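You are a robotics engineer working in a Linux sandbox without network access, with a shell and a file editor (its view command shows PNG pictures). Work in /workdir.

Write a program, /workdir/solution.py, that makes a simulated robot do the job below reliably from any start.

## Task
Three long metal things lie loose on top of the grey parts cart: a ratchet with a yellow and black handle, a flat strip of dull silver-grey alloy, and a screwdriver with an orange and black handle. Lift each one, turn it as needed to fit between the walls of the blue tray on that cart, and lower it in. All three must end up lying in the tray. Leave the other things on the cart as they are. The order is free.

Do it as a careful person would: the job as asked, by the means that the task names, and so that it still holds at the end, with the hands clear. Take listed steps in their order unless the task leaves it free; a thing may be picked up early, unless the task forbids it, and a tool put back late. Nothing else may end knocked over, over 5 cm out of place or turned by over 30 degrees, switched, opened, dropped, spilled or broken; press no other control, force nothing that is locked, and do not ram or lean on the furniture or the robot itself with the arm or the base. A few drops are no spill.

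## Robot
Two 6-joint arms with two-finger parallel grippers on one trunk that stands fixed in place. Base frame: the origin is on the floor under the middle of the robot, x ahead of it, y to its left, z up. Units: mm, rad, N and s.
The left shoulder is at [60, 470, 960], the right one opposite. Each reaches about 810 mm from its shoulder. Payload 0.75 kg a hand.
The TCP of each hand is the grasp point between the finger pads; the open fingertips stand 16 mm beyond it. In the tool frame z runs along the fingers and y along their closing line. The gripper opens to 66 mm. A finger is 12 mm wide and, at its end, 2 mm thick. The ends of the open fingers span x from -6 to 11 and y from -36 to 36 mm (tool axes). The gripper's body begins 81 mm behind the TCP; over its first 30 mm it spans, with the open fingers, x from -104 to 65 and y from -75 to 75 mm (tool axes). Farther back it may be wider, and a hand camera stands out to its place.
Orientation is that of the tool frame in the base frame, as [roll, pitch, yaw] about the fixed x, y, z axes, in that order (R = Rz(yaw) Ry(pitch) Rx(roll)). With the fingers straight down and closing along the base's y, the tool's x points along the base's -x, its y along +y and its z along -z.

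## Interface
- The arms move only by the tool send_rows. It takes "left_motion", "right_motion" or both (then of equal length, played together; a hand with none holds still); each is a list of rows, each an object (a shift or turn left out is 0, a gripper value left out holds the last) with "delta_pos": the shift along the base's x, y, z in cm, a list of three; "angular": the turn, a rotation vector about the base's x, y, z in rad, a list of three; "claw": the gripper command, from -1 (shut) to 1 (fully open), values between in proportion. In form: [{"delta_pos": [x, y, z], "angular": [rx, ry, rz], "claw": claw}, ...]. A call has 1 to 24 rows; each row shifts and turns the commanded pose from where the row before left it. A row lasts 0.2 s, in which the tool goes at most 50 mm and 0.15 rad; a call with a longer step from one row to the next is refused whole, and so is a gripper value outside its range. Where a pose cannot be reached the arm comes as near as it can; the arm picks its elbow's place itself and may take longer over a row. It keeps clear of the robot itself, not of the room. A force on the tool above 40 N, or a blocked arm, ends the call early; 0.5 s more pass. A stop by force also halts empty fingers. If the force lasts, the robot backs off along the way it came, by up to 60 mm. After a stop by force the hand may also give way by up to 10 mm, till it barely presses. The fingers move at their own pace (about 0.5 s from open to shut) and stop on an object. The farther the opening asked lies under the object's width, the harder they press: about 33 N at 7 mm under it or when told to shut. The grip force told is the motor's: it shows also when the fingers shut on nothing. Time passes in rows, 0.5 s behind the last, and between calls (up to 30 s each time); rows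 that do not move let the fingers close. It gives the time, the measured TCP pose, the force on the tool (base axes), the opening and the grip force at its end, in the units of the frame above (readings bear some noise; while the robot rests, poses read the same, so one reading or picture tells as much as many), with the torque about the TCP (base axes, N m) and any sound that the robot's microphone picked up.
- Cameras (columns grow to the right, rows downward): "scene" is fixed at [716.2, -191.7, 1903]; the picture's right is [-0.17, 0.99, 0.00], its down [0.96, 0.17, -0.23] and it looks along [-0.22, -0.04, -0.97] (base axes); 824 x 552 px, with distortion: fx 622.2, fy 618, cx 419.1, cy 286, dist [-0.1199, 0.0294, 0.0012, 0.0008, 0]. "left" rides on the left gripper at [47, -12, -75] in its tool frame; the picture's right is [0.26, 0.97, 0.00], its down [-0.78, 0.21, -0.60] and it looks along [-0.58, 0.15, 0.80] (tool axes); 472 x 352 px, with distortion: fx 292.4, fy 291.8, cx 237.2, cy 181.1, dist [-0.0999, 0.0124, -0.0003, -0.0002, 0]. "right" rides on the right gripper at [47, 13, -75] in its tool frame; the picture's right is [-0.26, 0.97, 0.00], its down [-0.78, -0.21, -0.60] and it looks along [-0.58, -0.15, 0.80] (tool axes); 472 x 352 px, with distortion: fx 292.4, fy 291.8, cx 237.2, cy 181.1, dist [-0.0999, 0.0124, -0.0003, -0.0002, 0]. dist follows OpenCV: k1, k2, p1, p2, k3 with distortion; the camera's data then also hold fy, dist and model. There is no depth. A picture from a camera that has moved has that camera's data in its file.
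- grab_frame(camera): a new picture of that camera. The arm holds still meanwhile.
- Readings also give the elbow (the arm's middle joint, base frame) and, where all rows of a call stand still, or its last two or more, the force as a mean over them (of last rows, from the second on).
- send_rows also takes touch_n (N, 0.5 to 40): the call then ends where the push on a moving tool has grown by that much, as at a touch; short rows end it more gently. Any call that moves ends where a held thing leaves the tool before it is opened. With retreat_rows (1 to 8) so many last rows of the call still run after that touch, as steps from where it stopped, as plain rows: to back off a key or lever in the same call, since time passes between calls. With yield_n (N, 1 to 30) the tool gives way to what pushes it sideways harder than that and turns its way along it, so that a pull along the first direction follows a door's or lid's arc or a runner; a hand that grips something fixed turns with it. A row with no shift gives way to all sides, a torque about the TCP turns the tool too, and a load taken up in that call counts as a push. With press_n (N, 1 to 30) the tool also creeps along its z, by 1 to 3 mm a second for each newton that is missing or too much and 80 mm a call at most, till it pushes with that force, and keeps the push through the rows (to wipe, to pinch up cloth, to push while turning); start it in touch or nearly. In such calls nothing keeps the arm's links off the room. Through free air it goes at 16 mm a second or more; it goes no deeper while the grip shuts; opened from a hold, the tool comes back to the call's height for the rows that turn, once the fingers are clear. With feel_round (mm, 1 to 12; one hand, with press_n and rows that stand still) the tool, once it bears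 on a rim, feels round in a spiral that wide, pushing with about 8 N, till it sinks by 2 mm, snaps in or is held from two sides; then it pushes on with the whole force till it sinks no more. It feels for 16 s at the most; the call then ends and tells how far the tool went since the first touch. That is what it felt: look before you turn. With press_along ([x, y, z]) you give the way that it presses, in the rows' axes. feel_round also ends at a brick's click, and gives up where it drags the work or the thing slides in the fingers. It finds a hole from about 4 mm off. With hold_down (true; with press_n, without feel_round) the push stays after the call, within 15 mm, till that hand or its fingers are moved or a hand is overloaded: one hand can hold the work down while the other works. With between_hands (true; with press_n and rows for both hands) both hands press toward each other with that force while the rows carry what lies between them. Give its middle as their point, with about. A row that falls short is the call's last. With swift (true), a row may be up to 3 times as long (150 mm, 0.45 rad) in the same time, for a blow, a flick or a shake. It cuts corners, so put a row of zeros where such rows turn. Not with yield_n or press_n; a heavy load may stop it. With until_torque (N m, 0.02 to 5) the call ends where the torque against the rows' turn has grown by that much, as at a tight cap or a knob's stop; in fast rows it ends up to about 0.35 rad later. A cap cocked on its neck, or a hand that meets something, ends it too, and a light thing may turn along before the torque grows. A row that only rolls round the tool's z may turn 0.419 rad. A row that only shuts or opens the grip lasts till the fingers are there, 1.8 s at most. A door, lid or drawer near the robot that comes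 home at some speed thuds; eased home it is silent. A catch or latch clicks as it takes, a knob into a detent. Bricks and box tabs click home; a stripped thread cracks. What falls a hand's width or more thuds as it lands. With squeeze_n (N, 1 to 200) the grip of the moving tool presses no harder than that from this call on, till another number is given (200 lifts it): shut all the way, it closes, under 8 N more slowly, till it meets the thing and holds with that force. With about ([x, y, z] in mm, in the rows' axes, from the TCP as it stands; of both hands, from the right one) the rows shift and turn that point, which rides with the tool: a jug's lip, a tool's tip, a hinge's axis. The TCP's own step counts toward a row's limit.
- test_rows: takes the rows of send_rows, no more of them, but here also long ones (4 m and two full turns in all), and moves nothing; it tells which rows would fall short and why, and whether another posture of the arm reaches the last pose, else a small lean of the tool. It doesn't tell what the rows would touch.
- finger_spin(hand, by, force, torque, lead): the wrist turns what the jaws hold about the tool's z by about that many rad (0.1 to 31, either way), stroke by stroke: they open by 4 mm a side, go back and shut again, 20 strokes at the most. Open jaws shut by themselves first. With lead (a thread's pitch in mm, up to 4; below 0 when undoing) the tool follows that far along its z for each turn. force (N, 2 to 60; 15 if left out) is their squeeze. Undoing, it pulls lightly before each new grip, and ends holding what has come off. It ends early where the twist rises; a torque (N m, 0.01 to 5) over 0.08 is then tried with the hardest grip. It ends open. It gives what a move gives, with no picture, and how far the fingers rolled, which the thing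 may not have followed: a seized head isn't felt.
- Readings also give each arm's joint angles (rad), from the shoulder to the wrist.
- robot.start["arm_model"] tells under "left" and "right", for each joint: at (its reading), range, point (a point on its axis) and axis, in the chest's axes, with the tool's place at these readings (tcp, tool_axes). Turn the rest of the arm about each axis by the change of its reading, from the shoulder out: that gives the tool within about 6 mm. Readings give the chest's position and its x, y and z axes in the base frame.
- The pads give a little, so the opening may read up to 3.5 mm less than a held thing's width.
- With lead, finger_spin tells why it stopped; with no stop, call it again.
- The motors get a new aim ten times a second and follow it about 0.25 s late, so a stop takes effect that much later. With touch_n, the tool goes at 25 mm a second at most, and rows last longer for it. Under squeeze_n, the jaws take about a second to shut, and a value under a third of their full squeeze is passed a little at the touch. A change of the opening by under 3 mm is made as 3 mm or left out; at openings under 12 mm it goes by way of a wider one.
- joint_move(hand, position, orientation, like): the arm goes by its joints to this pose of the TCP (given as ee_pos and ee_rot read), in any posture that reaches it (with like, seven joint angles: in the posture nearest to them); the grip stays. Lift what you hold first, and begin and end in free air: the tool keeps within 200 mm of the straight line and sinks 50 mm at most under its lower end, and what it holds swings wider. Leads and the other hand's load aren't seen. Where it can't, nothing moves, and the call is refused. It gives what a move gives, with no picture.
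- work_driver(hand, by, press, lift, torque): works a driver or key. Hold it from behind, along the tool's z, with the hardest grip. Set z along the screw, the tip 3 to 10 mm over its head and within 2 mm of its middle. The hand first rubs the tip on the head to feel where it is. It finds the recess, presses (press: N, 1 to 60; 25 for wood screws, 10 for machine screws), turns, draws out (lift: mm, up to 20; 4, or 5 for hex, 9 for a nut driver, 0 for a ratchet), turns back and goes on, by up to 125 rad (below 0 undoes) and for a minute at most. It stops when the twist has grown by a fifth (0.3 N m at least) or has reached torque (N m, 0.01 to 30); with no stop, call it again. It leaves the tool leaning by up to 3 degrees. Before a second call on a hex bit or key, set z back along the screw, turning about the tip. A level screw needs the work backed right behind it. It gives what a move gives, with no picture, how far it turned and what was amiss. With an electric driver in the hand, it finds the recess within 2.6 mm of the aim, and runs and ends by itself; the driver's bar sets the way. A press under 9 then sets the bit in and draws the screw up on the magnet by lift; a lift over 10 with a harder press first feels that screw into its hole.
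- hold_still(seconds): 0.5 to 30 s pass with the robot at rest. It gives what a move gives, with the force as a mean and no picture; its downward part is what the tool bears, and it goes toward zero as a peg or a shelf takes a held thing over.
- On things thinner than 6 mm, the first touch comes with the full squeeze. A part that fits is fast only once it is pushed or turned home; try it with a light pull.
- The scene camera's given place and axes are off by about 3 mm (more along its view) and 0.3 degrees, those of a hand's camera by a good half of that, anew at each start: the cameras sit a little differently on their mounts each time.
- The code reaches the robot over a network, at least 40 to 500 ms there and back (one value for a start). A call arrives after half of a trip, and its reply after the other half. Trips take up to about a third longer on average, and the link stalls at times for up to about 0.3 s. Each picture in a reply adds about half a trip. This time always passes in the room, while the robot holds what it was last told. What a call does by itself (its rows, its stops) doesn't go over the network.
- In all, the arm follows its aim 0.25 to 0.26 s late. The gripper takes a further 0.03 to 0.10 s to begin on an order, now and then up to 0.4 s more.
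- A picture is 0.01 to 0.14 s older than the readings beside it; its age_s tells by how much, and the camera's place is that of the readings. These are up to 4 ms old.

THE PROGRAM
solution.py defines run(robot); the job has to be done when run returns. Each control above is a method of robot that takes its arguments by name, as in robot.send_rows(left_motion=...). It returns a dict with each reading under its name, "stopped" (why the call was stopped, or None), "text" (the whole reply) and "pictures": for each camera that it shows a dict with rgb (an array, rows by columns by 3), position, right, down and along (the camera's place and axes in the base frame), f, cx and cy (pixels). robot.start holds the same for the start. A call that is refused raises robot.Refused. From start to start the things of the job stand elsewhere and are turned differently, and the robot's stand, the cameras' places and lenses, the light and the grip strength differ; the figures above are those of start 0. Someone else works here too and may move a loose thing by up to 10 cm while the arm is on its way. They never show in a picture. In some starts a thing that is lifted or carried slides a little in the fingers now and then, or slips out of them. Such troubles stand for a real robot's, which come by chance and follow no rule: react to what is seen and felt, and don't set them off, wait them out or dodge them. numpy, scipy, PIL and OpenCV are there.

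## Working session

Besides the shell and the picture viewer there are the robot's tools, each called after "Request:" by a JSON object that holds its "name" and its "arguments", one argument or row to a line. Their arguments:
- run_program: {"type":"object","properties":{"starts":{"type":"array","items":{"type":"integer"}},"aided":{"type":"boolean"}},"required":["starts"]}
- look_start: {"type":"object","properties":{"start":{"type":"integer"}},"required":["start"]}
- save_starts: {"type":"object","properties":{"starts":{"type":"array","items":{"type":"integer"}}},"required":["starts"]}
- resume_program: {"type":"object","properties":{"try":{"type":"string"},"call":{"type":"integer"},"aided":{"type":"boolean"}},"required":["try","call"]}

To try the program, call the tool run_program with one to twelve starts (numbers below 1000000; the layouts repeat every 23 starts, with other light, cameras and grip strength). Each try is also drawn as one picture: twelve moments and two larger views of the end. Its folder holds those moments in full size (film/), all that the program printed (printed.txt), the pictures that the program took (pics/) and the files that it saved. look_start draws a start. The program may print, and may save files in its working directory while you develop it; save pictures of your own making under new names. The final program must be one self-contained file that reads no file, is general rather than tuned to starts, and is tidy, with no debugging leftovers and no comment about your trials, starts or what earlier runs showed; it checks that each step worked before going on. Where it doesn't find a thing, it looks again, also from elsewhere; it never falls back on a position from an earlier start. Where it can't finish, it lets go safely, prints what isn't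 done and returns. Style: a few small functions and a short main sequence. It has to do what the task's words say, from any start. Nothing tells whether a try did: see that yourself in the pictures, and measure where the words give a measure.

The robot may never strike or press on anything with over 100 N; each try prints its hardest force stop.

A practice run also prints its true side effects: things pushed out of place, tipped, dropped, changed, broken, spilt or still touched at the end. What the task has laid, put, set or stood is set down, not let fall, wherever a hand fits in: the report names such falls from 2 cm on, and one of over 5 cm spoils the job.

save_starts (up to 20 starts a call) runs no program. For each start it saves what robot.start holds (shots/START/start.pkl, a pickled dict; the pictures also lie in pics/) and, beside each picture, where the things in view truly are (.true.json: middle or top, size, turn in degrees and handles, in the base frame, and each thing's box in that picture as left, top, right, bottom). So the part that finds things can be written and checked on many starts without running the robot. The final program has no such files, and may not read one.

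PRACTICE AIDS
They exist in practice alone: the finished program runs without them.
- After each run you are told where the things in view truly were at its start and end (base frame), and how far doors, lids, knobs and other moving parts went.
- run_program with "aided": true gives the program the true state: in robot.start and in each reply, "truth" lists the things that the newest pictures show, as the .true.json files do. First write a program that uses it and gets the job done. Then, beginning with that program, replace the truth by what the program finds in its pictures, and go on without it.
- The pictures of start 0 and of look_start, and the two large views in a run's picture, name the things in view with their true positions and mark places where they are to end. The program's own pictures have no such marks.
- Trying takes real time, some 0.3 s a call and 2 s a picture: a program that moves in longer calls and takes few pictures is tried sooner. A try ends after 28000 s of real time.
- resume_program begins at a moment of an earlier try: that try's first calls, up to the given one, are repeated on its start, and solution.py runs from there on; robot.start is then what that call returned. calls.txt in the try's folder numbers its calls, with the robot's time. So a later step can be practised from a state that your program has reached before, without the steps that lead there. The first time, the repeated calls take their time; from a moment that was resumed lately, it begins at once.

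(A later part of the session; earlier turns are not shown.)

View /workdir/r.png

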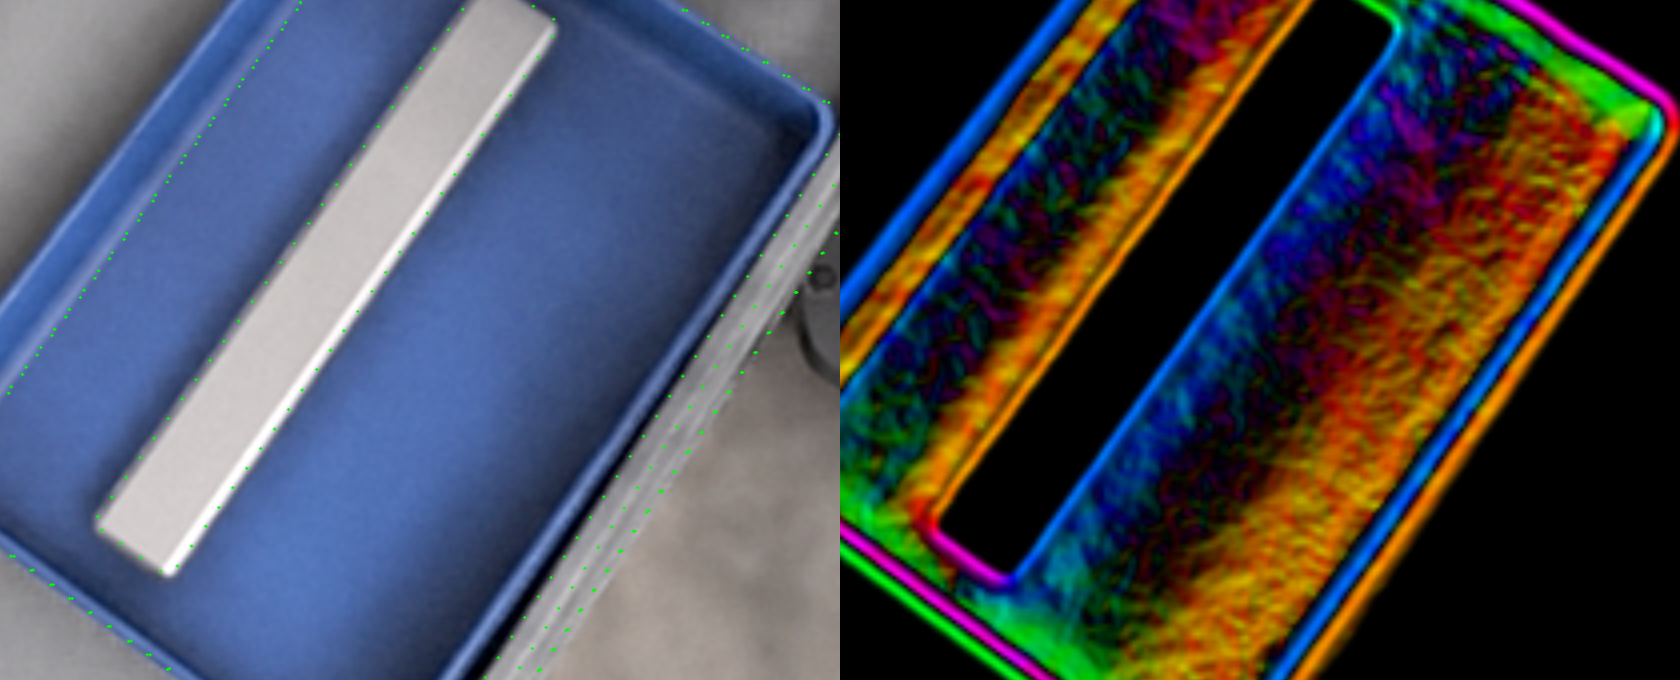

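```bash
cd /workdir && ls && cat vision.py
```

```text
a.txt
a2.txt
arm.py
b.txt
b2.txt
cal.py
core.py
cue.py
data.py
debug.py
desc.py
dim.py
dr.py
fr.py
fr2.py
ft.py
ft2.py
ft3.py
geo.py
jf.py
kf.py
kf.sh
kf2.py
lab2.py
lablib.py
ld.py
main.py
mc.py
mk.sh
ov.py
p.out
ph.py
pics
plan.py
prof.py
r.png
r2.png
reach.py
rect.py
runs
sg.py
shape.py
shots
show.py
solution.py
st.py
start0
t2.py
t3.py
t4.py
t5.py
t6.py
t7.py
t8.py
tf.py
tf2.py
th.py
tp.py
tr.sh
trace.txt
tv.py
v010
vision.py
vw.py
"""Puts the ratchet, the alloy strip and the screwdriver into the blue tray on the parts cart.

The scene camera maps the cart. A search over grasps and lanes of the tray finds what the arms
can reach without touching a wall. The hand camera corrects the soft arm at each pick and place.
Units are mm and rad; a pose is a 4 x 4 matrix in the base frame.
"""
import itertools
from collections import namedtuple

import cv2
import numpy as np
from scipy.fft import fft2, ifft2
from scipy.ndimage import gaussian_filter, gaussian_filter1d
from scipy.spatial.transform import Rotation

# ---------------------------------------------------------------- poses


def pose(position=(0, 0, 0), turn=(0, 0, 0)):
    """The pose with this position and rotation vector. Arrays among their numbers give a stack of poses."""
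    numbers = np.stack(np.broadcast_arrays(*position, *turn), -1).astype(float)
    matrix = np.tile(np.eye(4), numbers.shape[:-1] + (1, 1))
    matrix[..., :3, :3] = Rotation.from_rotvec(numbers[..., 3:]).as_matrix()
    matrix[..., :3, 3] = numbers[..., :3]
    return matrix


def apply(matrix, points):
    return np.asarray(points) @ np.swapaxes(matrix[..., :3, :3], -1, -2) + matrix[..., None, :3, 3]


def offset(start, end):
    """The shift and the turn, in the base's axes, that lead from one pose to another."""
    return np.r_[(end - start)[:3, 3], Rotation.from_matrix(end[:3, :3] @ start[:3, :3].T).as_rotvec()]


def displaced(start, change):
    """The pose to which such an offset leads."""
    return pose(start[:3, 3] + change[:3], change[3:]) @ pose(-start[:3, 3]) @ start


def raised(matrix, height):
    return pose((0, 0, height)) @ matrix


inv, norm = np.linalg.inv, np.linalg.norm

# ---------------------------------------------------------------- shapes

TOP = 788  # height of the cart's top
FULL_GAP = 66


def slab(half_x, half_y, heights, radius=0.5):
    """The corners of an upright box with rounded sides."""
    angle = np.linspace(0, np.pi / 2, 4)
    return np.array([(sx * (half_x - radius + radius * np.cos(a)), sy * (half_y - radius + radius * np.sin(a)), z)
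                     for sx in (-1, 1) for sy in (-1, 1) for a in angle for z in heights])


def rod(profile, flatness=1.0, squareness=2.0):
    """Points on a round body along x, given as (x, radius) pairs."""
    angle = np.linspace(0, 2 * np.pi, 16, endpoint=False)
    ring = np.c_[np.cos(angle), np.sin(angle)]
    ring /= norm(ring, squareness, axis=1, keepdims=True)
    return np.array([(x, r * y, flatness * r * z) for x, r in profile for y, z in ring])


def fingers(gap, sections):
    """The corners of both fingers in the tool frame, from so many of their cross sections."""
    shape = [(16, (-1.7, 8), (0, 2.2)), (-15, (-11.4, 14.8), (2.3, 13.8)),
             (-42, (-20, 25), (4, 26)), (-65, (-23, 30), (6, 28))]
    return [np.array([(x, side * (gap / 2 + y), z) for z, xs, ys in shape[:sections] for x in xs for y in ys])
            for side in (-1, 1)]


# A body's x runs along it, and its origin rests that high over the cart's top. Its parts are convex,
# each with the cue by which its outline stands out in a picture. The key cue tells that it is there.
Body = namedtuple('Body', 'rest key parts')
BODIES = {
    'fingertips': Body(0, 'dark', [('dark', finger) for finger in fingers(FULL_GAP, 2)]),
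    'cart': Body(0, 'dark', [('dark', slab(293, 213, [32])), ('edge', slab(300, 220, [32]))]),
    'tray': Body(0, 'blue', [('blue', slab(130, 90, [44], 12)), ('blue', slab(129.5, 89.5, [2, 44], 12))]),
    'strip': Body(7, 'bright', [('bright', slab(109, 14.7, [6.5]))]),
    'ratchet': Body(12, 'yellow', [
        ('yellow', rod([(-99.5, 6), (-96, 12), (-89, 15), (-78, 15)], 0.82, 3)),
        ('dark', rod([(-78, 15), (-45, 15), (-20, 11.5)], 0.82, 3)),
        ('yellow', rod([(-20, 11.5), (-5, 12.3), (2, 11), (5, 8)], 0.82, 3)),
        ('edge', rod([(5, 7.3), (68, 7.3)], 0.6)),
        ('edge', slab(17, 17, [-9, 8], 17) + (83, 0, 0))]),
    'screwdriver': Body(15, 'orange', [
        ('orange', rod([(-102, 7), (-98, 14), (-91, 17), (-80, 17)], 0.9)),
        ('dark', rod([(-80, 17), (-50, 16.5), (-22, 12.3)], 0.9)),
        ('orange', rod([(-22, 12.3), (-9, 13.5), (-2, 12), (2, 8)], 0.9)),
        ('bright', rod([(2, 2.5), (89, 2.5)])),
        ('dark', rod([(89, 2.8), (102, 2.5)]))]),
}
THINGS = ('strip', 'ratchet', 'screwdriver')

# ---------------------------------------------------------------- seeing


class View:
    """A picture with its camera, and for each cue the direction of its edges as complex numbers."""

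    def __init__(self, picture):
        self.picture = picture
        self.eye = np.asarray(picture['position'], float)
        self.axes = np.array([picture['right'], picture['down'], picture['along']], float)
        smooth = cv2.GaussianBlur(np.asarray(picture['rgb'], np.float32), (0, 0), 0.8)
        r, g, b = (smooth + 12).transpose(2, 0, 1)
        light = cv2.GaussianBlur(np.maximum(r, b), (0, 0), 4)
        planes = {'bright': r, 'dark': -np.maximum(r, b), 'blue': np.maximum(b - 1.15 * r, 0),
                  'warm': np.maximum(r - 1.2 * b, 0)}
        self.edges = {}
        for cue, plane in planes.items():
            slope = (cv2.Sobel(plane, -1, 1, 0) + 1j * cv2.Sobel(plane, -1, 0, 1)) / 8
            self.edges[cue] = slope / np.hypot(cv2.dilate(abs(slope), np.ones((3, 3))), 0.025 * light)
        yellow = gaussian_filter(planes['warm'] ** 2 * (g - 0.53 * r - 0.47 * b), 2) > 0
        self.edges['yellow'], self.edges['orange'] = self.edges['warm'] * yellow, self.edges['warm'] * ~yellow
        doubled = self.edges['bright'] ** 2
        self.edges['edge'] = doubled - gaussian_filter(doubled, 5)
        self.visible = np.ones(r.shape, np.uint8)

    def move(self, motion):
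        self.eye, self.axes = apply(motion, [self.eye])[0], self.axes @ motion[:3, :3].T

    def project(self, points):
        """Pixels as column + i row; nan for what is far out of view."""
        x, y, z = np.moveaxis((points - self.eye) @ self.axes.T, -1, 0)
        z = np.where(z > 0.65 * np.hypot(x, y), z, np.nan)
        x, y, lens = x / z, y / z, self.picture
        k1, k2, p1, p2, k3 = lens.get('dist', np.zeros(5))
        rr = x * x + y * y
        gain = 1 + k1 * rr + k2 * rr ** 2 + k3 * rr ** 3
        column = lens['cx'] + lens['f'] * (x * gain + 2 * p1 * x * y + p2 * (rr + 2 * x * x))
        row = lens['cy'] + lens.get('fy', lens['f']) * (y * gain + 2 * p2 * x * y + p1 * (rr + 2 * y * y))
        return column + 1j * row

    def outline(self, points, spacing=3):
        """Samples of a convex part's outline: their places, pixels and inward normals."""
        rays = points - self.eye
        flat = (rays[:, :2] / np.maximum(-rays[:, 2:], 1)).astype(np.float32)
        ring = points[cv2.convexHull(flat, returnPoints=False)[:, 0]]
        ring = np.vstack([ring, ring[:1]])
        way = np.r_[0, np.cumsum(np.linalg.norm(np.diff(ring, axis=0), axis=1))]
        dense = np.stack([np.interp(np.arange(0, way[-1], 0.5), way, c) for c in ring.T], 1)
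        pixels = self.project(dense)
        steps = np.nan_to_num(np.diff(pixels))
        keep = 1 + np.flatnonzero(np.diff(np.cumsum(abs(steps)) // spacing))
        return dense[keep], pixels[keep], -1j * steps[keep] / abs(steps[keep])

    def cover(self, points, margin):
        """A mask that is 0 where a convex part, grown by margin pixels, hides what is behind it."""
        share = np.linspace(0, 0.5, 8)[:, None, None, None]
        pixels = self.project(points[:, None] * share + points * (1 - share)).ravel()
        pixels = pixels[np.isfinite(pixels)]
        mask = np.ones_like(self.visible)
        if len(pixels):
            cv2.fillConvexPoly(mask, cv2.convexHull(np.c_[pixels.real, pixels.imag].astype(np.int32)), 0)
        return (cv2.erode if margin > 0 else cv2.dilate)(mask, np.ones((2 * abs(margin) + 1,) * 2))

    def hide(self, place, parts, margin):
        for part in parts:
            self.visible &= self.cover(apply(place, part), margin)

    def outlines(self, poses):
        """Yields name, cue and outline samples of each part, as far as nothing hides them."""
        parts = [(name, cue, apply(place, points)) for name, place in poses.items()
                 for cue, points in BODIES[name].parts]
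        free = self.visible.copy()
        for name, cue, points in sorted(parts, key=lambda p: (p[0] not in THINGS, norm(p[2].mean(0) - self.eye))):
            spots, pixels, normals = self.outline(points)
            seen = sample(free, pixels[None])[0] > 0 if len(spots) else []
            if any(seen):
                yield name, cue, spots[seen], pixels[seen], normals[seen]
            if name in THINGS:
                free &= self.cover(points, -2)


def facing(cue, normals):
    """The cue 'edge' doubles its angles, so that it matches whichever side is the brighter."""
    return normals ** 2 if cue == 'edge' else normals


def sample(image, pixels):
    """An image's values at these pixels, 0 outside it."""
    if np.iscomplexobj(image):
        return sample(image.real, pixels) + 1j * sample(image.imag, pixels)
    return cv2.remap(np.ascontiguousarray(image), pixels.real.astype(np.float32),
                     pixels.imag.astype(np.float32), cv2.INTER_LINEAR)


def slide_onto_peaks(slopes, profiles, offsets, start):
    """The likeliest unit normal vector v for which each offset slopes @ (v - start) lies on a peak of its profile.

    Runs mean shift, coarse to fine, from many guesses at once. Returns v, its covariance and the values met.
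    """
    each, size = np.arange(len(slopes)), len(start)
    nearest = lambda moves: np.rint(2 * (moves @ slopes.T - offsets[0])).astype(int).clip(0, len(offsets) - 1)
    products = (slopes[:, :, None] * slopes[:, None]).reshape(-1, size * size)
    moves = np.random.default_rng(0).normal(size=(40 + len(offsets), size))
    for blur in np.r_[np.geomspace(offsets[-1] / 6, 1, 12), 1, 1, 1]:
        density, moment = (gaussian_filter1d(profiles ** 3 * factor, 2 * blur, mode='constant') + 1e-9
                           for factor in (1, offsets))
        density[:, [0, -1]] = moment[:, [0, -1]] = 1e-9
        index = nearest(moves)
        trust = 0.1 / blur ** 2 / (density[each, index] + 0.03)
        normal = ((trust * density[each, index]) @ products).reshape(-1, size, size) + np.eye(size)
        moves = np.linalg.solve(normal, ((trust * moment[each, index]) @ slopes - start)[..., None])[..., 0]
    best = np.argmax(0.1 * np.log(density[each, nearest(moves)] + 0.03).sum(1) - 0.5 * ((start + moves) ** 2).sum(1))
    return start + moves[best], inv(normal[best]), profiles[each, nearest(moves[best])]


Fit = namedtuple('Fit', 'motion spread places match')


def fit(view, poses, pivot, spread, reaches, play=None):
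    """Moves the bodies together, about the pivot's axes, until their outlines lie on the edges seen.

    spread is the root of the covariance of the three shifts and turns, play the same for each body on its own.
    There is one round for each reach, in pixels. The match tells how well each sample of a key outline fits (0 to 1).
    """
    def arrange(v):
        motion = pivot @ pose(*np.split(spread @ v[:6], 2)) @ inv(pivot)
        own = [pose(*np.split(play @ six, 2)) for six in v[6:].reshape(-1, 6)] or [np.eye(4)] * len(poses)
        return motion, {name: motion @ poses[name] @ change for name, change in zip(poses, own)}

    v = np.zeros(6 if play is None else 6 + 6 * len(poses))
    for reach in reaches:
        offsets, places = np.arange(-reach, reach + 0.1, 0.5), arrange(v)[1]
        nudged = [arrange(v + nudge)[1] for nudge in 0.01 * np.eye(len(v))]
        owners, slopes, profiles = [''], [0 * v], [0 * offsets]
        for name, cue, spots, pixels, normals in view.outlines(places):
            edges = sample(view.edges[cue] * view.visible, pixels[:, None] + normals[:, None] * offsets)
            moved = view.project(apply([each[name] for each in nudged] @ inv(places[name]), spots))
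            profiles += list((edges / facing(cue, normals[:, None])).real)
            slopes += list(np.nan_to_num((moved - pixels) / normals).real.T / 0.01)
            owners += [name if cue == BODIES[name].key else ''] * len(spots)
        v, covariance, match = slide_onto_peaks(np.array(slopes), np.maximum(profiles, 0), offsets, v)
    motion, places = arrange(v)
    return Fit(motion, spread @ np.linalg.cholesky(covariance[:6, :6]), places,
               {name: match[np.array(owners) == name] for name in poses})


SEEN = 0.3  # the quality from which a body counts as seen


def quality(match):
    return match.sum() / max(20, len(match))


def settle(view, name, place, spread, *reaches):
    """Fits one body about its own axes. Returns its pose and its match."""
    found = fit(view, {name: place}, place, np.diag(spread), reaches)
    return found.places[name], found.match[name]


def slide(view, name, place):
    """How far along its length a partly hidden body lies from this pose."""
    candidates = []
    for shift in np.arange(-108, 109, 12):
        found, match = settle(view, name, place @ pose((shift, 0, 0)), (5, 4, 0, 0, 0, 0.02), 8)
        candidates.append(((match - 0.25).sum() - abs(shift) / 20, (inv(place) @ found)[0, 3]))
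    return max(candidates)[1]


def from_above(view, frame, half_size, scale=2.5):
    """The view of the same camera turned straight down, cut to a rectangle on the cart's top."""
    right, down = frame[:3, 0], -frame[:3, 1]
    along, across = np.meshgrid(*(np.arange(-h, h, scale) for h in half_size))
    points = frame[:3, 3] + along[..., None] * right + across[..., None] * down
    pixels = np.nan_to_num(view.project(points))
    rows, columns = view.visible.shape
    rgb = sample(view.picture['rgb'], pixels.real.clip(0, columns - 1) + 1j * pixels.imag.clip(0, rows - 1))
    offset = (view.eye - points[0, 0]) / scale
    above = View({'rgb': rgb, 'position': view.eye, 'right': right, 'down': down, 'along': (0, 0, -1),
                  'f': offset[2], 'cx': offset @ right, 'cy': offset @ down})
    above.visible = sample(view.visible, pixels)
    return above, points


def find(view, name, frame, half_size):
    """Searches a rectangle for a body that lies level. Returns its pose, or None if nothing there matches."""
    body = BODIES[name]
    frame = raised(frame, body.rest)
    above, points = from_above(view, frame, half_size)
    spectra = {cue: fft2(above.edges[cue] * above.visible) * (2 if cue == body.key else 1) for cue, _ in body.parts}
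    red = above.picture['rgb'][..., 0].astype(float)
    shine = cv2.erode(red, np.ones((7, 7))) / np.median(red + 1)  # tells the strip from a gap of its width
    weight = np.clip(shine - 0.7, body.key != 'bright', 1).ravel()
    peaks = []
    for yaw in np.linspace(0, np.pi * (1 if name in ('cart', 'tray', 'strip') else 2), 128, endpoint=False):
        total = 0
        for cue, part in body.parts:
            _, pixels, normals = above.outline(apply(pose(frame[:3, 3], (0, 0, yaw)), part), 1)
            pixels = np.rint(pixels - above.project(frame[:3, 3]))
            stencil = np.zeros(red.shape, np.complex64)
            np.add.at(stencil, (pixels.imag.astype(int), pixels.real.astype(int)), facing(cue, normals))
            total += spectra[cue] * fft2(stencil).conj()
        total = weight * cv2.GaussianBlur(ifft2(total).real, (0, 0), 0.7).ravel()
        peaks.append((total.max(), total.argmax(), yaw))
    _, index, yaw = max(peaks)
    place, match = settle(view, name, pose(points.reshape(-1, 3)[index], (0, 0, yaw)), (3, 3, 0, 0, 0, 0.02), 6)
    return place if weight[index] * quality(match) > SEEN else None
```

```bash
cd /workdir && cat arm.py
```

```text
# ---------------------------------------------------------------- arms

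SHOULDERS = {'left': np.array([60.0, 470, 960]), 'right': np.array([60.0, -470, 960])}
ARM_LENGTH = 606   # shoulder to wrist, stretched
MAX_STRETCH = 578  # beyond it, the joints' friction reads as a force that stops the arm
HAND_LENGTH = 200  # wrist to TCP
SLACK = np.array([3, 22, 0, 9, 2.5, 4, 2.5]) / 1000  # by how much friction lets each joint trail
TOOL_ERROR = np.diag([7, 7, 6, 0.06, 0.06, 0.06])  # how far the tool usually lies from its readings
MAP_ERROR = np.diag([1.5, 1.5, 1, 0.005, 0.005, 0.007])
DOWNWARD = pose(turn=(0, np.pi, 0))


def both_sides(line, spacing=9):
    """Points along a broken line and along its mirror image in y."""
    points = np.vstack([np.linspace(a, b, 2 + int(norm(np.subtract(a, b)) / spacing)) for a, b in zip(line, line[1:])])
    return np.vstack([points, points * (1, -1, 1)])


# The convex parts behind the fingers, in the tool frame: their rail, and a camera on either side.
HAND = [both_sides([(-20, 75, -105), (-20, 75, -81), (-20, 0, -81), (20, 0, -81), (20, 75, -81), (20, 75, -105)], 25),
        both_sides([(37, 25, -77), (62, 25, -77), (62, 25, -100)], 15),
        both_sides([(-20, 12, -103), (-104, 25, -103), (-110, 25, -135)], 20)]


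def hand_edges(gap):
    """The outer edges of the open fingers and the hand, beginning at a fingertip."""
    tip, root = gap / 2 + 2, gap / 2 + 28
    return np.vstack([both_sides([(x, tip, 16), (back, root, -45)], 4) for x, back in ((-3, -20), (8, 27))] + HAND)


def wrist(tool):
    return tool[..., :3, 3] - HAND_LENGTH * tool[..., :3, 2]


def posture(side, tool):
    """For tool poses: the wrist's distance from the shoulder, the arm's bearing and the last joint's angle."""
    x, y, z = np.moveaxis(wrist(tool) - SHOULDERS[side], -1, 0)
    stretch, bearing = np.sqrt(x * x + y * y + z * z), np.arctan2(y, x)
    slope = np.arcsin(z / stretch) - np.arccos(np.minimum(stretch / ARM_LENGTH, 1))
    forearm = np.stack([np.cos(bearing), np.sin(bearing), np.tan(slope)], -1)
    twist = np.arctan2(-np.sum(forearm * tool[..., :3, 1], -1), -np.sum(forearm * tool[..., :3, 0], -1))
    return stretch, bearing, twist


def within_reach(side, tool, reach):
    """The tool pose, leant about its TCP toward the shoulder until the wrist is within this reach."""
    axis = np.cross(SHOULDERS[side] - tool[:3, 3], tool[:3, 2])
    leant = [displaced(tool, np.r_[0, 0, 0, angle * axis / norm(axis)]) for angle in np.arange(0, 0.3, 0.004)]
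    return next((each for each in leant if posture(side, each)[0] < reach), leant[-1])


def path(side, start, end, step):
    """Tool poses from start to end. The wrist goes straight and turns within its range."""
    spin = sum(posture(side, end)[1:]) - sum(posture(side, start)[1:])
    lean = offset(start, pose(turn=(0, 0, -spin)) @ end)[3:]
    shift = wrist(end) - wrist(start)
    count = int((norm(shift) + 300 * (abs(spin) + norm(lean))) / step) + 1
    return np.array([pose(wrist(start) + t * shift, (0, 0, t * spin)) @ pose(turn=t * lean) @ pose(-start[:3, 3])
                     @ start @ pose((0, 0, HAND_LENGTH)) for t in np.linspace(0, 1, count + 1)])


def jacobian(model, angles):
    """The tool's shift and turn for each joint's turn, at these joint angles."""
    frame, joints = np.eye(4), []
    for turn, point, axis in zip(angles - model['at'], np.array(model['point']), np.array(model['axis'])):
        joints.append((apply(frame, [point])[0], frame[:3, :3] @ axis))
        frame = frame @ pose(point, turn * axis) @ pose(-point)
    tcp = apply(frame, [model['tcp']])[0]
    return np.array([np.r_[np.cross(axis, tcp - point), axis] for point, axis in joints]).T


def rows_for(change):
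    parts = 1 + int(max(norm(change[:3]) / 45, norm(change[3:]) / 0.14))
    return parts * [{'delta_pos': (change[:3] / parts / 10).tolist(), 'angular': (change[3:] / parts).tolist()}]


class Arm:
    """One arm. Its joints trail their command, and the tool lies off the readings by an error that is seen."""

    def __init__(self, robot, side):
        self.robot, self.side, self.reply = robot, side, robot.start
        self.command, self.slack, self.reach = self.reading, np.zeros(7), MAX_STRETCH
        self.error, self.spread = np.zeros(6), np.zeros((6, 6))
        view = View(robot.start['pictures'][side])
        seen, match = settle(view, 'fingertips', self.reading, (2, 2, 2, 0, 0, 0), 25)
        self.mount = inv(seen) @ self.reading if quality(match) > 0.4 else np.eye(4)

    @property
    def reading(self):
        turn = Rotation.from_euler('xyz', self.reply[self.side + '_ee_rot']).as_rotvec()
        return pose(self.reply[self.side + '_ee_pos'], turn)

    @property
    def tool(self):
        return displaced(self.reading, self.error)

    @property
    def gap(self):
        return self.reply[self.side + '_finger_gap']

    def send(self, rows):
        """Returns whether the rows ran to their end."""
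        self.reply = self.robot.send_rows(**{self.side + '_motion': rows})
        if self.reply['stopped']:
            self.command, self.slack = self.reading, np.zeros(7)
        return not self.reply['stopped']

    def grip(self, gap):
        self.send([{'claw': 2 * min(gap / FULL_GAP, 1) - 1}, {'delta_pos': [0, 0, 0]}])

    def follow(self, poses):
        """Leads the readings through these poses, allowing for sag and taking up the slack of joints that reverse."""
        model, angles = self.robot.start['arm_model'][self.side], np.array(self.reply[self.side + '_joint angles'])
        effect, rows = jacobian(model, angles), []
        sag = offset(self.reading, self.command) - effect @ self.slack
        for here, there in zip(poses, poses[1:]):
            turns = np.linalg.pinv(effect) @ offset(here, there)
            angles, self.slack = angles + turns, np.clip(self.slack + 15 * turns, -SLACK, SLACK)
            effect = jacobian(model, angles)
            command = displaced(there, sag + effect @ self.slack)
            rows += rows_for(offset(self.command, command))
            self.command = command
        return all(self.send(rows[i:i + 24]) for i in range(0, len(rows), 24))

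    def steer(self, target, step=8):
        """Moves the tool to the target and returns False if it is stopped. A stretched arm tries again more bent."""
        while True:
            end = within_reach(self.side, displaced(target, -self.error), self.reach)
            poses = path(self.side, self.reading, end, step)
            if self.follow(poses):
                return True
            stretch = min(posture(self.side, poses)[0].max(), self.reach)
            if 'force' not in self.reply['stopped'] or stretch < 560:
                return False
            self.reach = stretch - 10

    def centre(self, target):
        """Steers to the target and works off the miss. Returns False if something holds the hand up."""
        for _ in range(3):
            free = self.steer(target)
            miss = offset(target, self.tool)[:3]
            if not free or miss[2] > 8:
                return False
            if norm(miss / (1.5, 1.5, 12)) < 1:
                break
        return norm(miss) < 12

    def park(self):
        self.error, self.reach = np.zeros(6), MAX_STRETCH
        rest = pose((300, 0.9 * SHOULDERS[self.side][1], 1060)) @ DOWNWARD
        if norm(offset(self.tool, rest)[:3]) > 40:
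            self.steer(rest, 40)

    def look(self):
        """The hand camera's view, without the fingers."""
        view = View(self.robot.grab_frame(camera=self.side)['pictures'][self.side])
        view.move(self.tool @ self.mount @ inv(self.reading))
        view.hide(self.tool, fingers(self.gap, 4), 4)
        return view

    def look_from_above(self):
        """The scene camera's view, without this hand and forearm."""
        view = View(self.robot.grab_frame(camera='scene')['pictures']['scene'])
        forearm = np.vstack([slab(32, 32, (-20, 20), 32) + end for end in (wrist(self.tool), self.reply[self.side + '_elbow'])])
        view.hide(np.eye(4), [forearm], 2)
        view.hide(self.tool, HAND + fingers(self.gap, 4) + [slab(25, 35, (-50, -HAND_LENGTH))], 2)
        return view

    def locate(self, view, world, drift):
        """Updates the tool's error, which may have drifted by this share, from the hand's view of the map."""
        spread = np.linalg.cholesky(self.spread @ self.spread.T + (drift * TOOL_ERROR) ** 2)
        found = fit(view, world, pose(self.tool[:3, 3]), spread, (15 + round(45 * drift), 15, 6), MAP_ERROR)
        self.error, self.spread = offset(self.reading, inv(found.motion) @ self.tool), found.spread
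        view.move(inv(found.motion))
        return {name: inv(found.motion) @ found.places[name] for name in world}, found.match
```

```bash
cd /workdir && cat plan.py
```

```text
# ---------------------------------------------------------------- planning

# A stretch of a thing that can be pinched: its middle and half length along the thing, its width, the opening
# to come with, how far the fingertips pass the thing's axis, and how far the hand may roll about that axis.
Hold = namedtuple('Hold', 'name middle leeway width opening bite roll')
LIFT_HOLDS = [Hold('strip', 0, 70, 31, 39, 3.5, 0.08), Hold('ratchet', 32, 6, 15, 28, 11, 0.25),
              Hold('screwdriver', -40, 6, 32, 42, 10, 0.25)]
PULL_HOLDS = [Hold('strip', -85, 18, 31, 39, 3.5, 0.08), Hold('strip', 85, 18, 31, 39, 3.5, 0.08),
              Hold('ratchet', -60, 25, 30, 42, 9, 0.25), Hold('ratchet', 35, 22, 15, 28, 11, 0.25),
              Hold('screwdriver', -65, 22, 34, 44, 10, 0.25), Hold('screwdriver', 45, 30, 5, 20, 11, 0.25)]
WALLS = {'cart': (296.5, 216.5, 7, 32), 'tray': (128.5, 88.5, 3, 45)}  # half length and width, thickness, height
BLOCKS = {name: [(points.min(0), points.max(0)) for _, points in BODIES[name].parts] for name in THINGS}
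TRAY_FLOOR = 4
LANES = (-46, 46, 0)
BOTH_WAYS = (0, np.pi)

# The grasp is the tool's pose in the thing's frame, the berth the thing's pose in the tray's frame.
# A plan without a berth pulls the thing to the place from which it is to be lifted.
Plan = namedtuple('Plan', 'hold side flip grasp place lane berth cost')


def clearance(points, world):
    """Each point's distance from the nearest thing or wall, negative beyond a wall as seen from the first point."""
    room = np.inf
    for name, place in world.items():
        x, y, z = np.moveaxis(apply(inv(place), points), -1, 0)
        if name in WALLS:
            half_x, half_y, thickness, height = WALLS[name]
            inside = np.minimum(half_x - abs(x), half_y - abs(y))
            side = 1 if name == 'cart' else np.sign(inside[..., :1])
            room = np.minimum(room, np.maximum(side * inside - thickness / 2, z - height))
        for low, high in BLOCKS.get(name, ()):
            room = np.minimum(room, np.max([low[0] - x, x - high[0], abs(y) - high[1], z - high[2]], 0))
    return room


def without(world, name):
    return {key: place for key, place in world.items() if key != name}


def crowding(points, world, margin):
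    """A cost that grows as the points come nearer to anything than the margin."""
    return norm(np.maximum(margin - clearance(points, world), 0), 8, axis=-1) ** 3 / (6 * margin)


def hand_cost(world, hold, side, tool):
    """The cost of tool poses at a thing: a stretched arm, a wound-up wrist, a hand lying flat or near a wall."""
    stretch, _, twist = posture(side, raised(tool, 20))
    excess = [(stretch - 535) / 22, (stretch - 568) / 4, (abs(twist) - 2) / 0.3, (0.76 + tool[..., 2, 2]) / 0.025]
    edges = apply(tool, hand_edges(hold.opening))
    return (np.maximum(excess, 0) ** 3).sum(0) + crowding(edges, without(world, hold.name), 9)


def room_cost(world, name, place):
    """The cost of poses of a thing that lie near a wall or another thing."""
    edges = both_sides([(x, high[1], 0) for low, high in BLOCKS[name] for x in (low[0], high[0])])
    return crowding(apply(place, edges), without(world, name), 14) / 2


def grasp_for(hold, flip, choice):
    """Tool poses in a thing's frame; choice sets the place along it and the hand's pitch and roll."""
    along, pitch, roll = hold.middle + hold.leeway * np.tanh(choice[0] / 2), 0.3 * choice[1], hold.roll * choice[2]
    bite = np.minimum(hold.bite, (BODIES[hold.name].rest - hold.opening / 2 * abs(np.sin(roll))) / np.cos(roll))
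    height = 16 * np.cos(pitch) + 6 * abs(np.sin(pitch)) - bite
    return (pose((along, 0, 0), (0, 0, flip)) @ pose(turn=(roll, 0, 0))
            @ pose((0, 0, height), (0, -pitch, 0)) @ DOWNWARD)


def refined(draft, size, *options):
    """Yields the cheapest plan draft(choice, *option) for each set of options, by a shrinking random search."""
    for option in itertools.product(*options):
        rng, best = np.random.default_rng(0), np.zeros((size, 12))
        for spread in np.geomspace(1.2, 0.08, 12):
            choices = np.c_[best, np.repeat(best, 8, 1) + spread * rng.normal(size=(size, 96))]
            costs = draft(choices, *option).cost + (choices ** 2).sum(0)
            best = choices[:, costs.argsort()[:12]]
        yield draft(best[:, 0], *option)._replace(cost=costs.min())


def transfers(world, hold, lane, movable=False):
    """Plans to lift a thing into a lane of the tray: from where it lies or, if movable, from a handier place."""
    def draft(choice, side, flip, way):
        x, y, roll, pitch, yaw = (choice[3:8].T * (5, 5, 0.2, 0.025, 0.03)).T
        berth = pose((x, lane + y, TRAY_FLOOR + BODIES[name].rest), (0, 0, way + yaw)) @ pose(turn=(roll, pitch, 0))
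        place = world[name] @ pose((25 * choice[8], 8 * choice[9], 0)) if movable else world[name]
        grasp, goal = grasp_for(hold, flip, choice), world['tray'] @ berth
        cost = sum(hand_cost(world, hold, side, at @ grasp) for at in (place, goal)) + room_cost(world, name, goal)
        return Plan(hold, side, flip, grasp, place, lane, berth, cost + (movable and room_cost(world, name, place)))
    name = hold.name
    return refined(draft, 8 + 2 * movable, SHOULDERS, BOTH_WAYS, BOTH_WAYS)


def pulls(world, transfer):
    """Plans to pull a thing over the cart's top to the place where this transfer begins."""
    def draft(choice, hold, side, flip):
        grasp = grasp_for(hold, flip, choice)
        cost = np.maximum(*(hand_cost(world, hold, side, at @ grasp) for at in (world[name], transfer.place)))
        return Plan(hold, side, flip, grasp, transfer.place, None, None, cost + transfer.cost)
    name = transfer.hold.name
    return refined(draft, 3, [hold for hold in PULL_HOLDS if hold.name == name], SHOULDERS, BOTH_WAYS)


def plan_next(world, names, failed):
    """Shares out the lanes among these things. The hardest goes first, unless it is so hard that it needs room."""
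    def price(plan):
        return plan.cost + sum(15 * (plan[:3] == other[:3]) for other in failed)

    best = {(hold.name, lane): min(transfers(world, hold, lane), key=price)
            for hold in LIFT_HOLDS if hold.name in names for lane in LANES}
    shares = [[best[pair] for pair in zip(names, lanes)] for lanes in itertools.permutations(LANES)]
    plans = []
    for plan in min(shares, key=lambda share: sum(map(price, share))):
        if price(plan) > 45:
            plan = min([plan, *pulls(world, min(transfers(world, plan.hold, plan.lane, True), key=price))], key=price)
        plans.append(plan)
    return max([plan for plan in plans if price(plan) < 55] or [min(plans, key=price)], key=price)
```

```bash
cd /workdir && cat main.py && cat debug.py && cat mk.sh tr.sh
```

```text
# ---------------------------------------------------------------- the job

CARRY = 80  # how high a thing is carried over the cart's top
HOPELESS = 300  # plans that cost more are not tried


def lookouts(arms):
    """Yields views of the cart: from above, then from each hand at two places, then from above again."""
    yield arms['left'].look_from_above()
    for side, arm in arms.items():
        inward = -np.sign(SHOULDERS[side][1])
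        for bearing in (0.35 * inward, 0.8 * inward):
            arm.steer(pose(SHOULDERS[side], (0, 0, bearing)) @ pose((480, 0, 130)) @ DOWNWARD, 35)
            yield arm.look()
        arm.park()
    yield arms['left'].look_from_above()


def survey(arms):
    """Maps the cart, the tray and the things, with the arms parked."""
    world = {}
    for view in lookouts(arms):
        for name in [name for name in ('cart', 'tray') + THINGS if name not in world]:
            area = (world['cart'], (320, 240)) if 'cart' in world else (pose((600, 0, TOP)), (500, 600))
            place = find(view, name, *area)
            if place is not None:
                world[name] = place
                world[name] = raised(place, TRAY_FLOOR * in_tray(world, name))
        if len(world) == 2 + len(THINGS):
            break
    for arm in arms.values():
        arm.park()
    return world


def in_tray(world, name):
    if name not in world or 'tray' not in world:
        return False
    points = np.vstack([part for _, part in BODIES[name].parts])
    return (abs(apply(inv(world['tray']) @ world[name], points))[:, :2] < (127, 89)).all()


def follow_tray(view, world):
    """The map after a new look at the cart and the tray. Things go along with what they lie on."""
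    motions = {'cart': np.eye(4), 'tray': np.eye(4)}
    for name in motions:
        place = find(view, name, world['cart'], (400, 320))
        if place is not None:
            reversed_ = place[:3, 0] @ world[name][:3, 0] < 0
            motions[name] = place @ pose(turn=(0, 0, np.pi * reversed_)) @ inv(world[name])
    return {name: motions.get(name, motions['tray' if in_tray(world, name) else 'cart']) @ world[name] for name in world}


def pinch(arm, world, plan):
    """Comes down on a thing, looking at each stage, and shuts the fingers. Returns whether they hold it as planned."""
    name, place = plan.hold.name, world[plan.hold.name]
    arm.grip(plan.hold.opening)
    arm.steer(raised(place @ plan.grasp @ pose((0, 0, -90)), 20), 35)
    arm.steer(place @ plan.grasp @ pose((0, 0, -85)))
    for drift, back in ((1, 55), (0.15, 32), (0.12, 16), (0.1, 12)):
        places, match = arm.locate(arm.look(), world, drift)
        goal = places[name] @ plan.grasp
        if quality(match[name]) < SEEN or not arm.centre(goal @ pose((0, 0, -back))):
            return False
    sink = 12 * abs(goal[2, 1])  # a rolled hand rests on its lower finger and has to follow it down as it shuts
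    if not arm.steer(raised(goal, -sink)) or offset(goal, arm.tool)[2] > 10:
        return False
    arm.grip(0)
    return arm.gap > 0.4 * plan.hold.width and abs(slide(arm.look_from_above(), name, place)) < 14


def held_pose(view, tool, plan):
    """Where the hand camera shows the held thing. It is then hidden from the view."""
    name, place = plan.hold.name, tool @ inv(plan.grasp)
    pivot = place @ pose((plan.grasp[0, 3], 0, 0))
    found = fit(view, {name: place}, pivot, np.diag([8, 1, 3, 0, 0.08, 0.04]), (50, 12))
    view.hide(found.places[name], [part for _, part in BODIES[name].parts], 6)
    return found.places[name], quality(found.match[name])


def put(arm, world, plan):
    """Lifts the pinched thing and lowers it into its berth, looking at each stage. Returns whether it got there."""
    name, world = plan.hold.name, without(world, plan.hold.name)
    if not arm.centre(raised(arm.tool, CARRY)):
        return False
    world = follow_tray(arm.look_from_above(), world)
    if not arm.steer(raised(world['tray'] @ plan.berth @ plan.grasp, CARRY), 25):
        return False
    for drift, height in ((0.8, 60), (0.15, 45), (0.12, 12)):
        view, above = arm.look(), arm.look_from_above()
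        world = follow_tray(above, world)
        grasp = inv(held_pose(view, arm.tool, plan)[0]) @ arm.tool
        arm.locate(view, world, drift)
        held = arm.tool @ inv(grasp)
        seen, match = settle(above, name, held, (12, 4, 0, 0, 0, 0.03), 18)
        along = (inv(held) @ seen)[0, 3] * (quality(match) > 0.5)
        yaw = offset(plan.grasp, grasp)[5]
        grasp = displaced(plan.grasp, np.array([grasp[0, 3] - plan.grasp[0, 3] - along, 0, 0, 0, 0, yaw]))
        goal = world['tray'] @ plan.berth @ grasp
        if not arm.centre(raised(goal, height)) or arm.gap < 4:
            return False
    return arm.steer(raised(goal, -3))


def withdraw(arm):
    arm.grip(arm.gap + 8)
    arm.steer(raised(arm.tool @ pose((0, 0, -70)), 40), 12)
    arm.park()


def carry_out(arm, world, plan):
    """Returns whether the plan worked. A thing that does not go into the tray is laid back where it was."""
    if not pinch(arm, world, plan):
        return False
    origin, error = arm.tool, arm.error
    if plan.berth is None:
        return arm.steer(plan.place @ inv(world[plan.hold.name]) @ origin)
    if put(arm, world, plan):
        return True
    if arm.gap > 4:
        arm.steer(raised(arm.tool, origin[2, 3] + CARRY - arm.tool[2, 3]))
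        arm.error = error
        arm.steer(raised(origin, CARRY), 25)
        arm.steer(origin)
    return False


def run(robot):
    arms, failed = {side: Arm(robot, side) for side in SHOULDERS}, []
    for arm in arms.values():
        arm.park()
    for _ in range(12):
        world = survey(arms)
        left = [name for name in THINGS if name in world and not in_tray(world, name)]
        if not left:
            break
        plan = plan_next(world, left, failed)
        if plan.cost > HOPELESS:
            break
        if not carry_out(arms[plan.side], world, plan):
            failed.append(plan)
        withdraw(arms[plan.side])


# ---- lab only
import pickle, time
np.set_printoptions(precision=1,suppress=True,linewidth=200)
N={'ratchet':'ratchet','parts tray':'tray','dull alloy trim strip':'strip','cross screwdriver':'screwdriver'}
G={'truth':{}}; LOG=[]; OUT=open('trace.txt','w')
def say(*a): print(*a,file=OUT,flush=True)
def f6(o): return '['+' '.join(f'{x:.1f}' for x in o[:3])+' | '+' '.join(f'{x:.1f}' for x in np.degrees(o[3:]))+']'
def wrap(owner,name,after=None,before=None):
    d=globals() if owner is None else None
    f=d[name] if d else getattr(owner,name)
    def g(*a,**k):
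        if before: before(*a,**k)
        r=f(*a,**k)
        if after: after(r,*a,**k)
        return r
    if d: d[name]=g
    else: setattr(owner,name,g)
class Spy:
    def __init__(s,r): s.r=r; s.n=0; s.start=r.start; s.Refused=r.Refused; s.see(r.start)
    def see(s,r):
        for x in r.get('truth') or []:
            n=N.get(x['name'])
            if n:
                v=(*x['centre'],x['yaw'],x['tilt'],*x['foot_top_z']); o=G['truth'].get(n); G['truth'][n]=v
                if o is None or abs(np.subtract(v,o)).max()>1:
                    t=G['truth'].get('tray',v); d=apply(inv(pose((*t[:2],TOP),(0,0,np.radians(t[3])))),[v[:3]])[0]
                    say(f'      TRUE {n} {v[:3]} uvz {d} yaw {v[3]-t[3] if n!="tray" else v[3]} tilt {v[4]} z {v[5]-TOP}..{v[6]-TOP}')
    def grab_frame(s,**k):
        r=s.r.grab_frame(**k); s.n+=1; G['n']=G['frame']=s.n; s.see(r); a=G.get('arm')
        LOG.append(dict(n=s.n,cam=k['camera'],truth=dict(G['truth']),world=dict(G.get('world') or {}),plan=G.get('plan'),stage=G.get('stage'),reply=a and {k:v for k,v in a.reply.items() if k not in('pictures','arm_model')},error=a and a.error.copy(),side=a and a.side))
        return r
    def send_rows(s,**k):
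        r=s.r.send_rows(**k); s.n+=1; G['n']=s.n; return r
def a_send(r,a,rows,**k):
    LOG.append(dict(n=G['n'],side=a.side,slack=a.slack,reading=a.reading,q=a.reply[a.side+'_joint angles'],rows=rows,F=a.reply[a.side+'_force'],M=a.reply[a.side+'_moment'],stage=G.get('stage'))); G['arm']=a; t=a.reply['text']; extra=[l for l in t.split('\n') if not l.startswith(('time','left_','right_','chest','stops so far')) and 'joints allow' not in l and l.strip()]
    say(f'    #{G["n"]} {a.side[0]} rows {len(rows)} z {a.tool[2,3]-TOP:.1f} slack {np.rint(a.slack[[0,1,3,5]]*1000)} F {np.array(a.reply[a.side+"_force"])} gap {a.gap} st {posture(a.side,a.reading)[0]:.0f}',k or '',' '.join(extra)[:300])
wrap(Arm,'send',a_send)
wrap(Arm,'steer',lambda r,a,t,*k:say('        want',f6(G['want']),'miss',f6(offset(t,a.tool))),lambda a,t,*k:G.update(want=offset(a.tool,t)))
def a_loc(r,a,v,w,d):
    next(e for e in LOG[::-1] if e.get('cam')==a.side).update(after=a.error.copy(),places=r[0])
    say(f'   locate #{G["n"]} err',f6(a.error),' '.join(f'{k[:3]} {quality(m):.2f}/{len(m)}' for k,m in r[1].items() if len(m)))
wrap(Arm,'locate',a_loc)
wrap(None,'slide',lambda r,v,n,p:say(f'   slide #{G["n"]} {n} {r:.1f}'))
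wrap(None,'held_pose',lambda r,v,t,p:(next(e for e in LOG[::-1] if e.get('cam')==p.side).update(held=inv(t)@r[0]),say(f'   inhand #{G["n"]}',f6(offset(p.grasp,inv(r[0])@t)),f'{r[1]:.2f}')))
wrap(None,'settle',lambda r,v,n,p,sp,*a:sp[0]==12 and say('   scene fit',f6(offset(np.eye(4),inv(p)@r[0])),f'{quality(r[1]):.2f}/{len(r[1])}','at',(inv(G["world"]["tray"])@r[0])[:3,3]))
wrap(None,'follow_tray',lambda r,*a:G.update(world=r))
wrap(None,'find',lambda r,v,n,*a:r is None and both(f'  NOT FOUND #{G["n"]} {n}'))
def a_survey(r,*a):
    G.update(world=r)
    for n,p in r.items():
        if n in THINGS and 'tray' in r: p=inv(r['tray'])@p
        say(f'  find #{G["frame"]} {n} {p[:2,3]} {np.degrees(np.arctan2(p[1,0],p[0,0])):.1f}')
wrap(None,'survey',a_survey,lambda *a:G.update(stage='survey'))
def desc(W,p):
    n=p.hold.name; pull=p.berth is None; e=(inv(W[n])@p.place) if pull else p.berth
    o=f'{n[:5]} {p.cost:5.1f} {p.side[0]}{int(p.flip>0)} s{p.grasp[0,3]:4.0f} p{np.degrees(np.arcsin(p.grasp[0,2])):4.0f} {"PULL" if pull else "at"} {e[0,3]:3.0f} {e[1,3]:3.0f}'
    for P in (W[n],p.place if pull else W['tray']@p.berth):
        T=P@p.grasp; st,_,tw=posture(p.side,T); y=np.cross([0,0,1],P[:3,0])
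        o+=f' | st {st:3.0f} tw {np.degrees(tw):4.0f} r {np.degrees(np.arctan2(T[:3,2]@y,-T[2,2])):3.0f} c {clearance(apply(T,hand_edges(p.hold.opening)),without(W,n)).min():2.0f}'
    return o
def both(*a): say(*a); print(*a)
wrap(None,'plan_next',lambda r,w,*n:(G.update(plan=(tuple(r.hold),)+r[1:]),both(f'PLAN #{G["n"]}',desc(w,r))))
for n_ in ('pinch','put'): wrap(None,n_,lambda r,*a,n_=n_:(say if r else both)(' ',n_,r,G['n']),lambda *a,n_=n_:G.update(stage=n_))
run_=run
def run(robot):
    try: run_(Spy(robot))
    finally:
        pickle.dump(LOG,open('log.pkl','wb'))
cat vision.py arm.py plan.py main.py > core.py
if [ "$1" = final ]; then cp core.py solution.py; else cat core.py debug.py > solution.py; fi
# tr.sh RUN [from to]: compact trace
grep -v "^    #[0-9]* . rows.*st [0-9]* *$" runs/$1/trace.txt | sed 's/want.*miss/miss/; s/^ *//; s/TRUE \([a-z]*\) ([^)]*)/T \1/' | cut -c1-170 | sed -n "${2:-1},${3:-1000}p"
```

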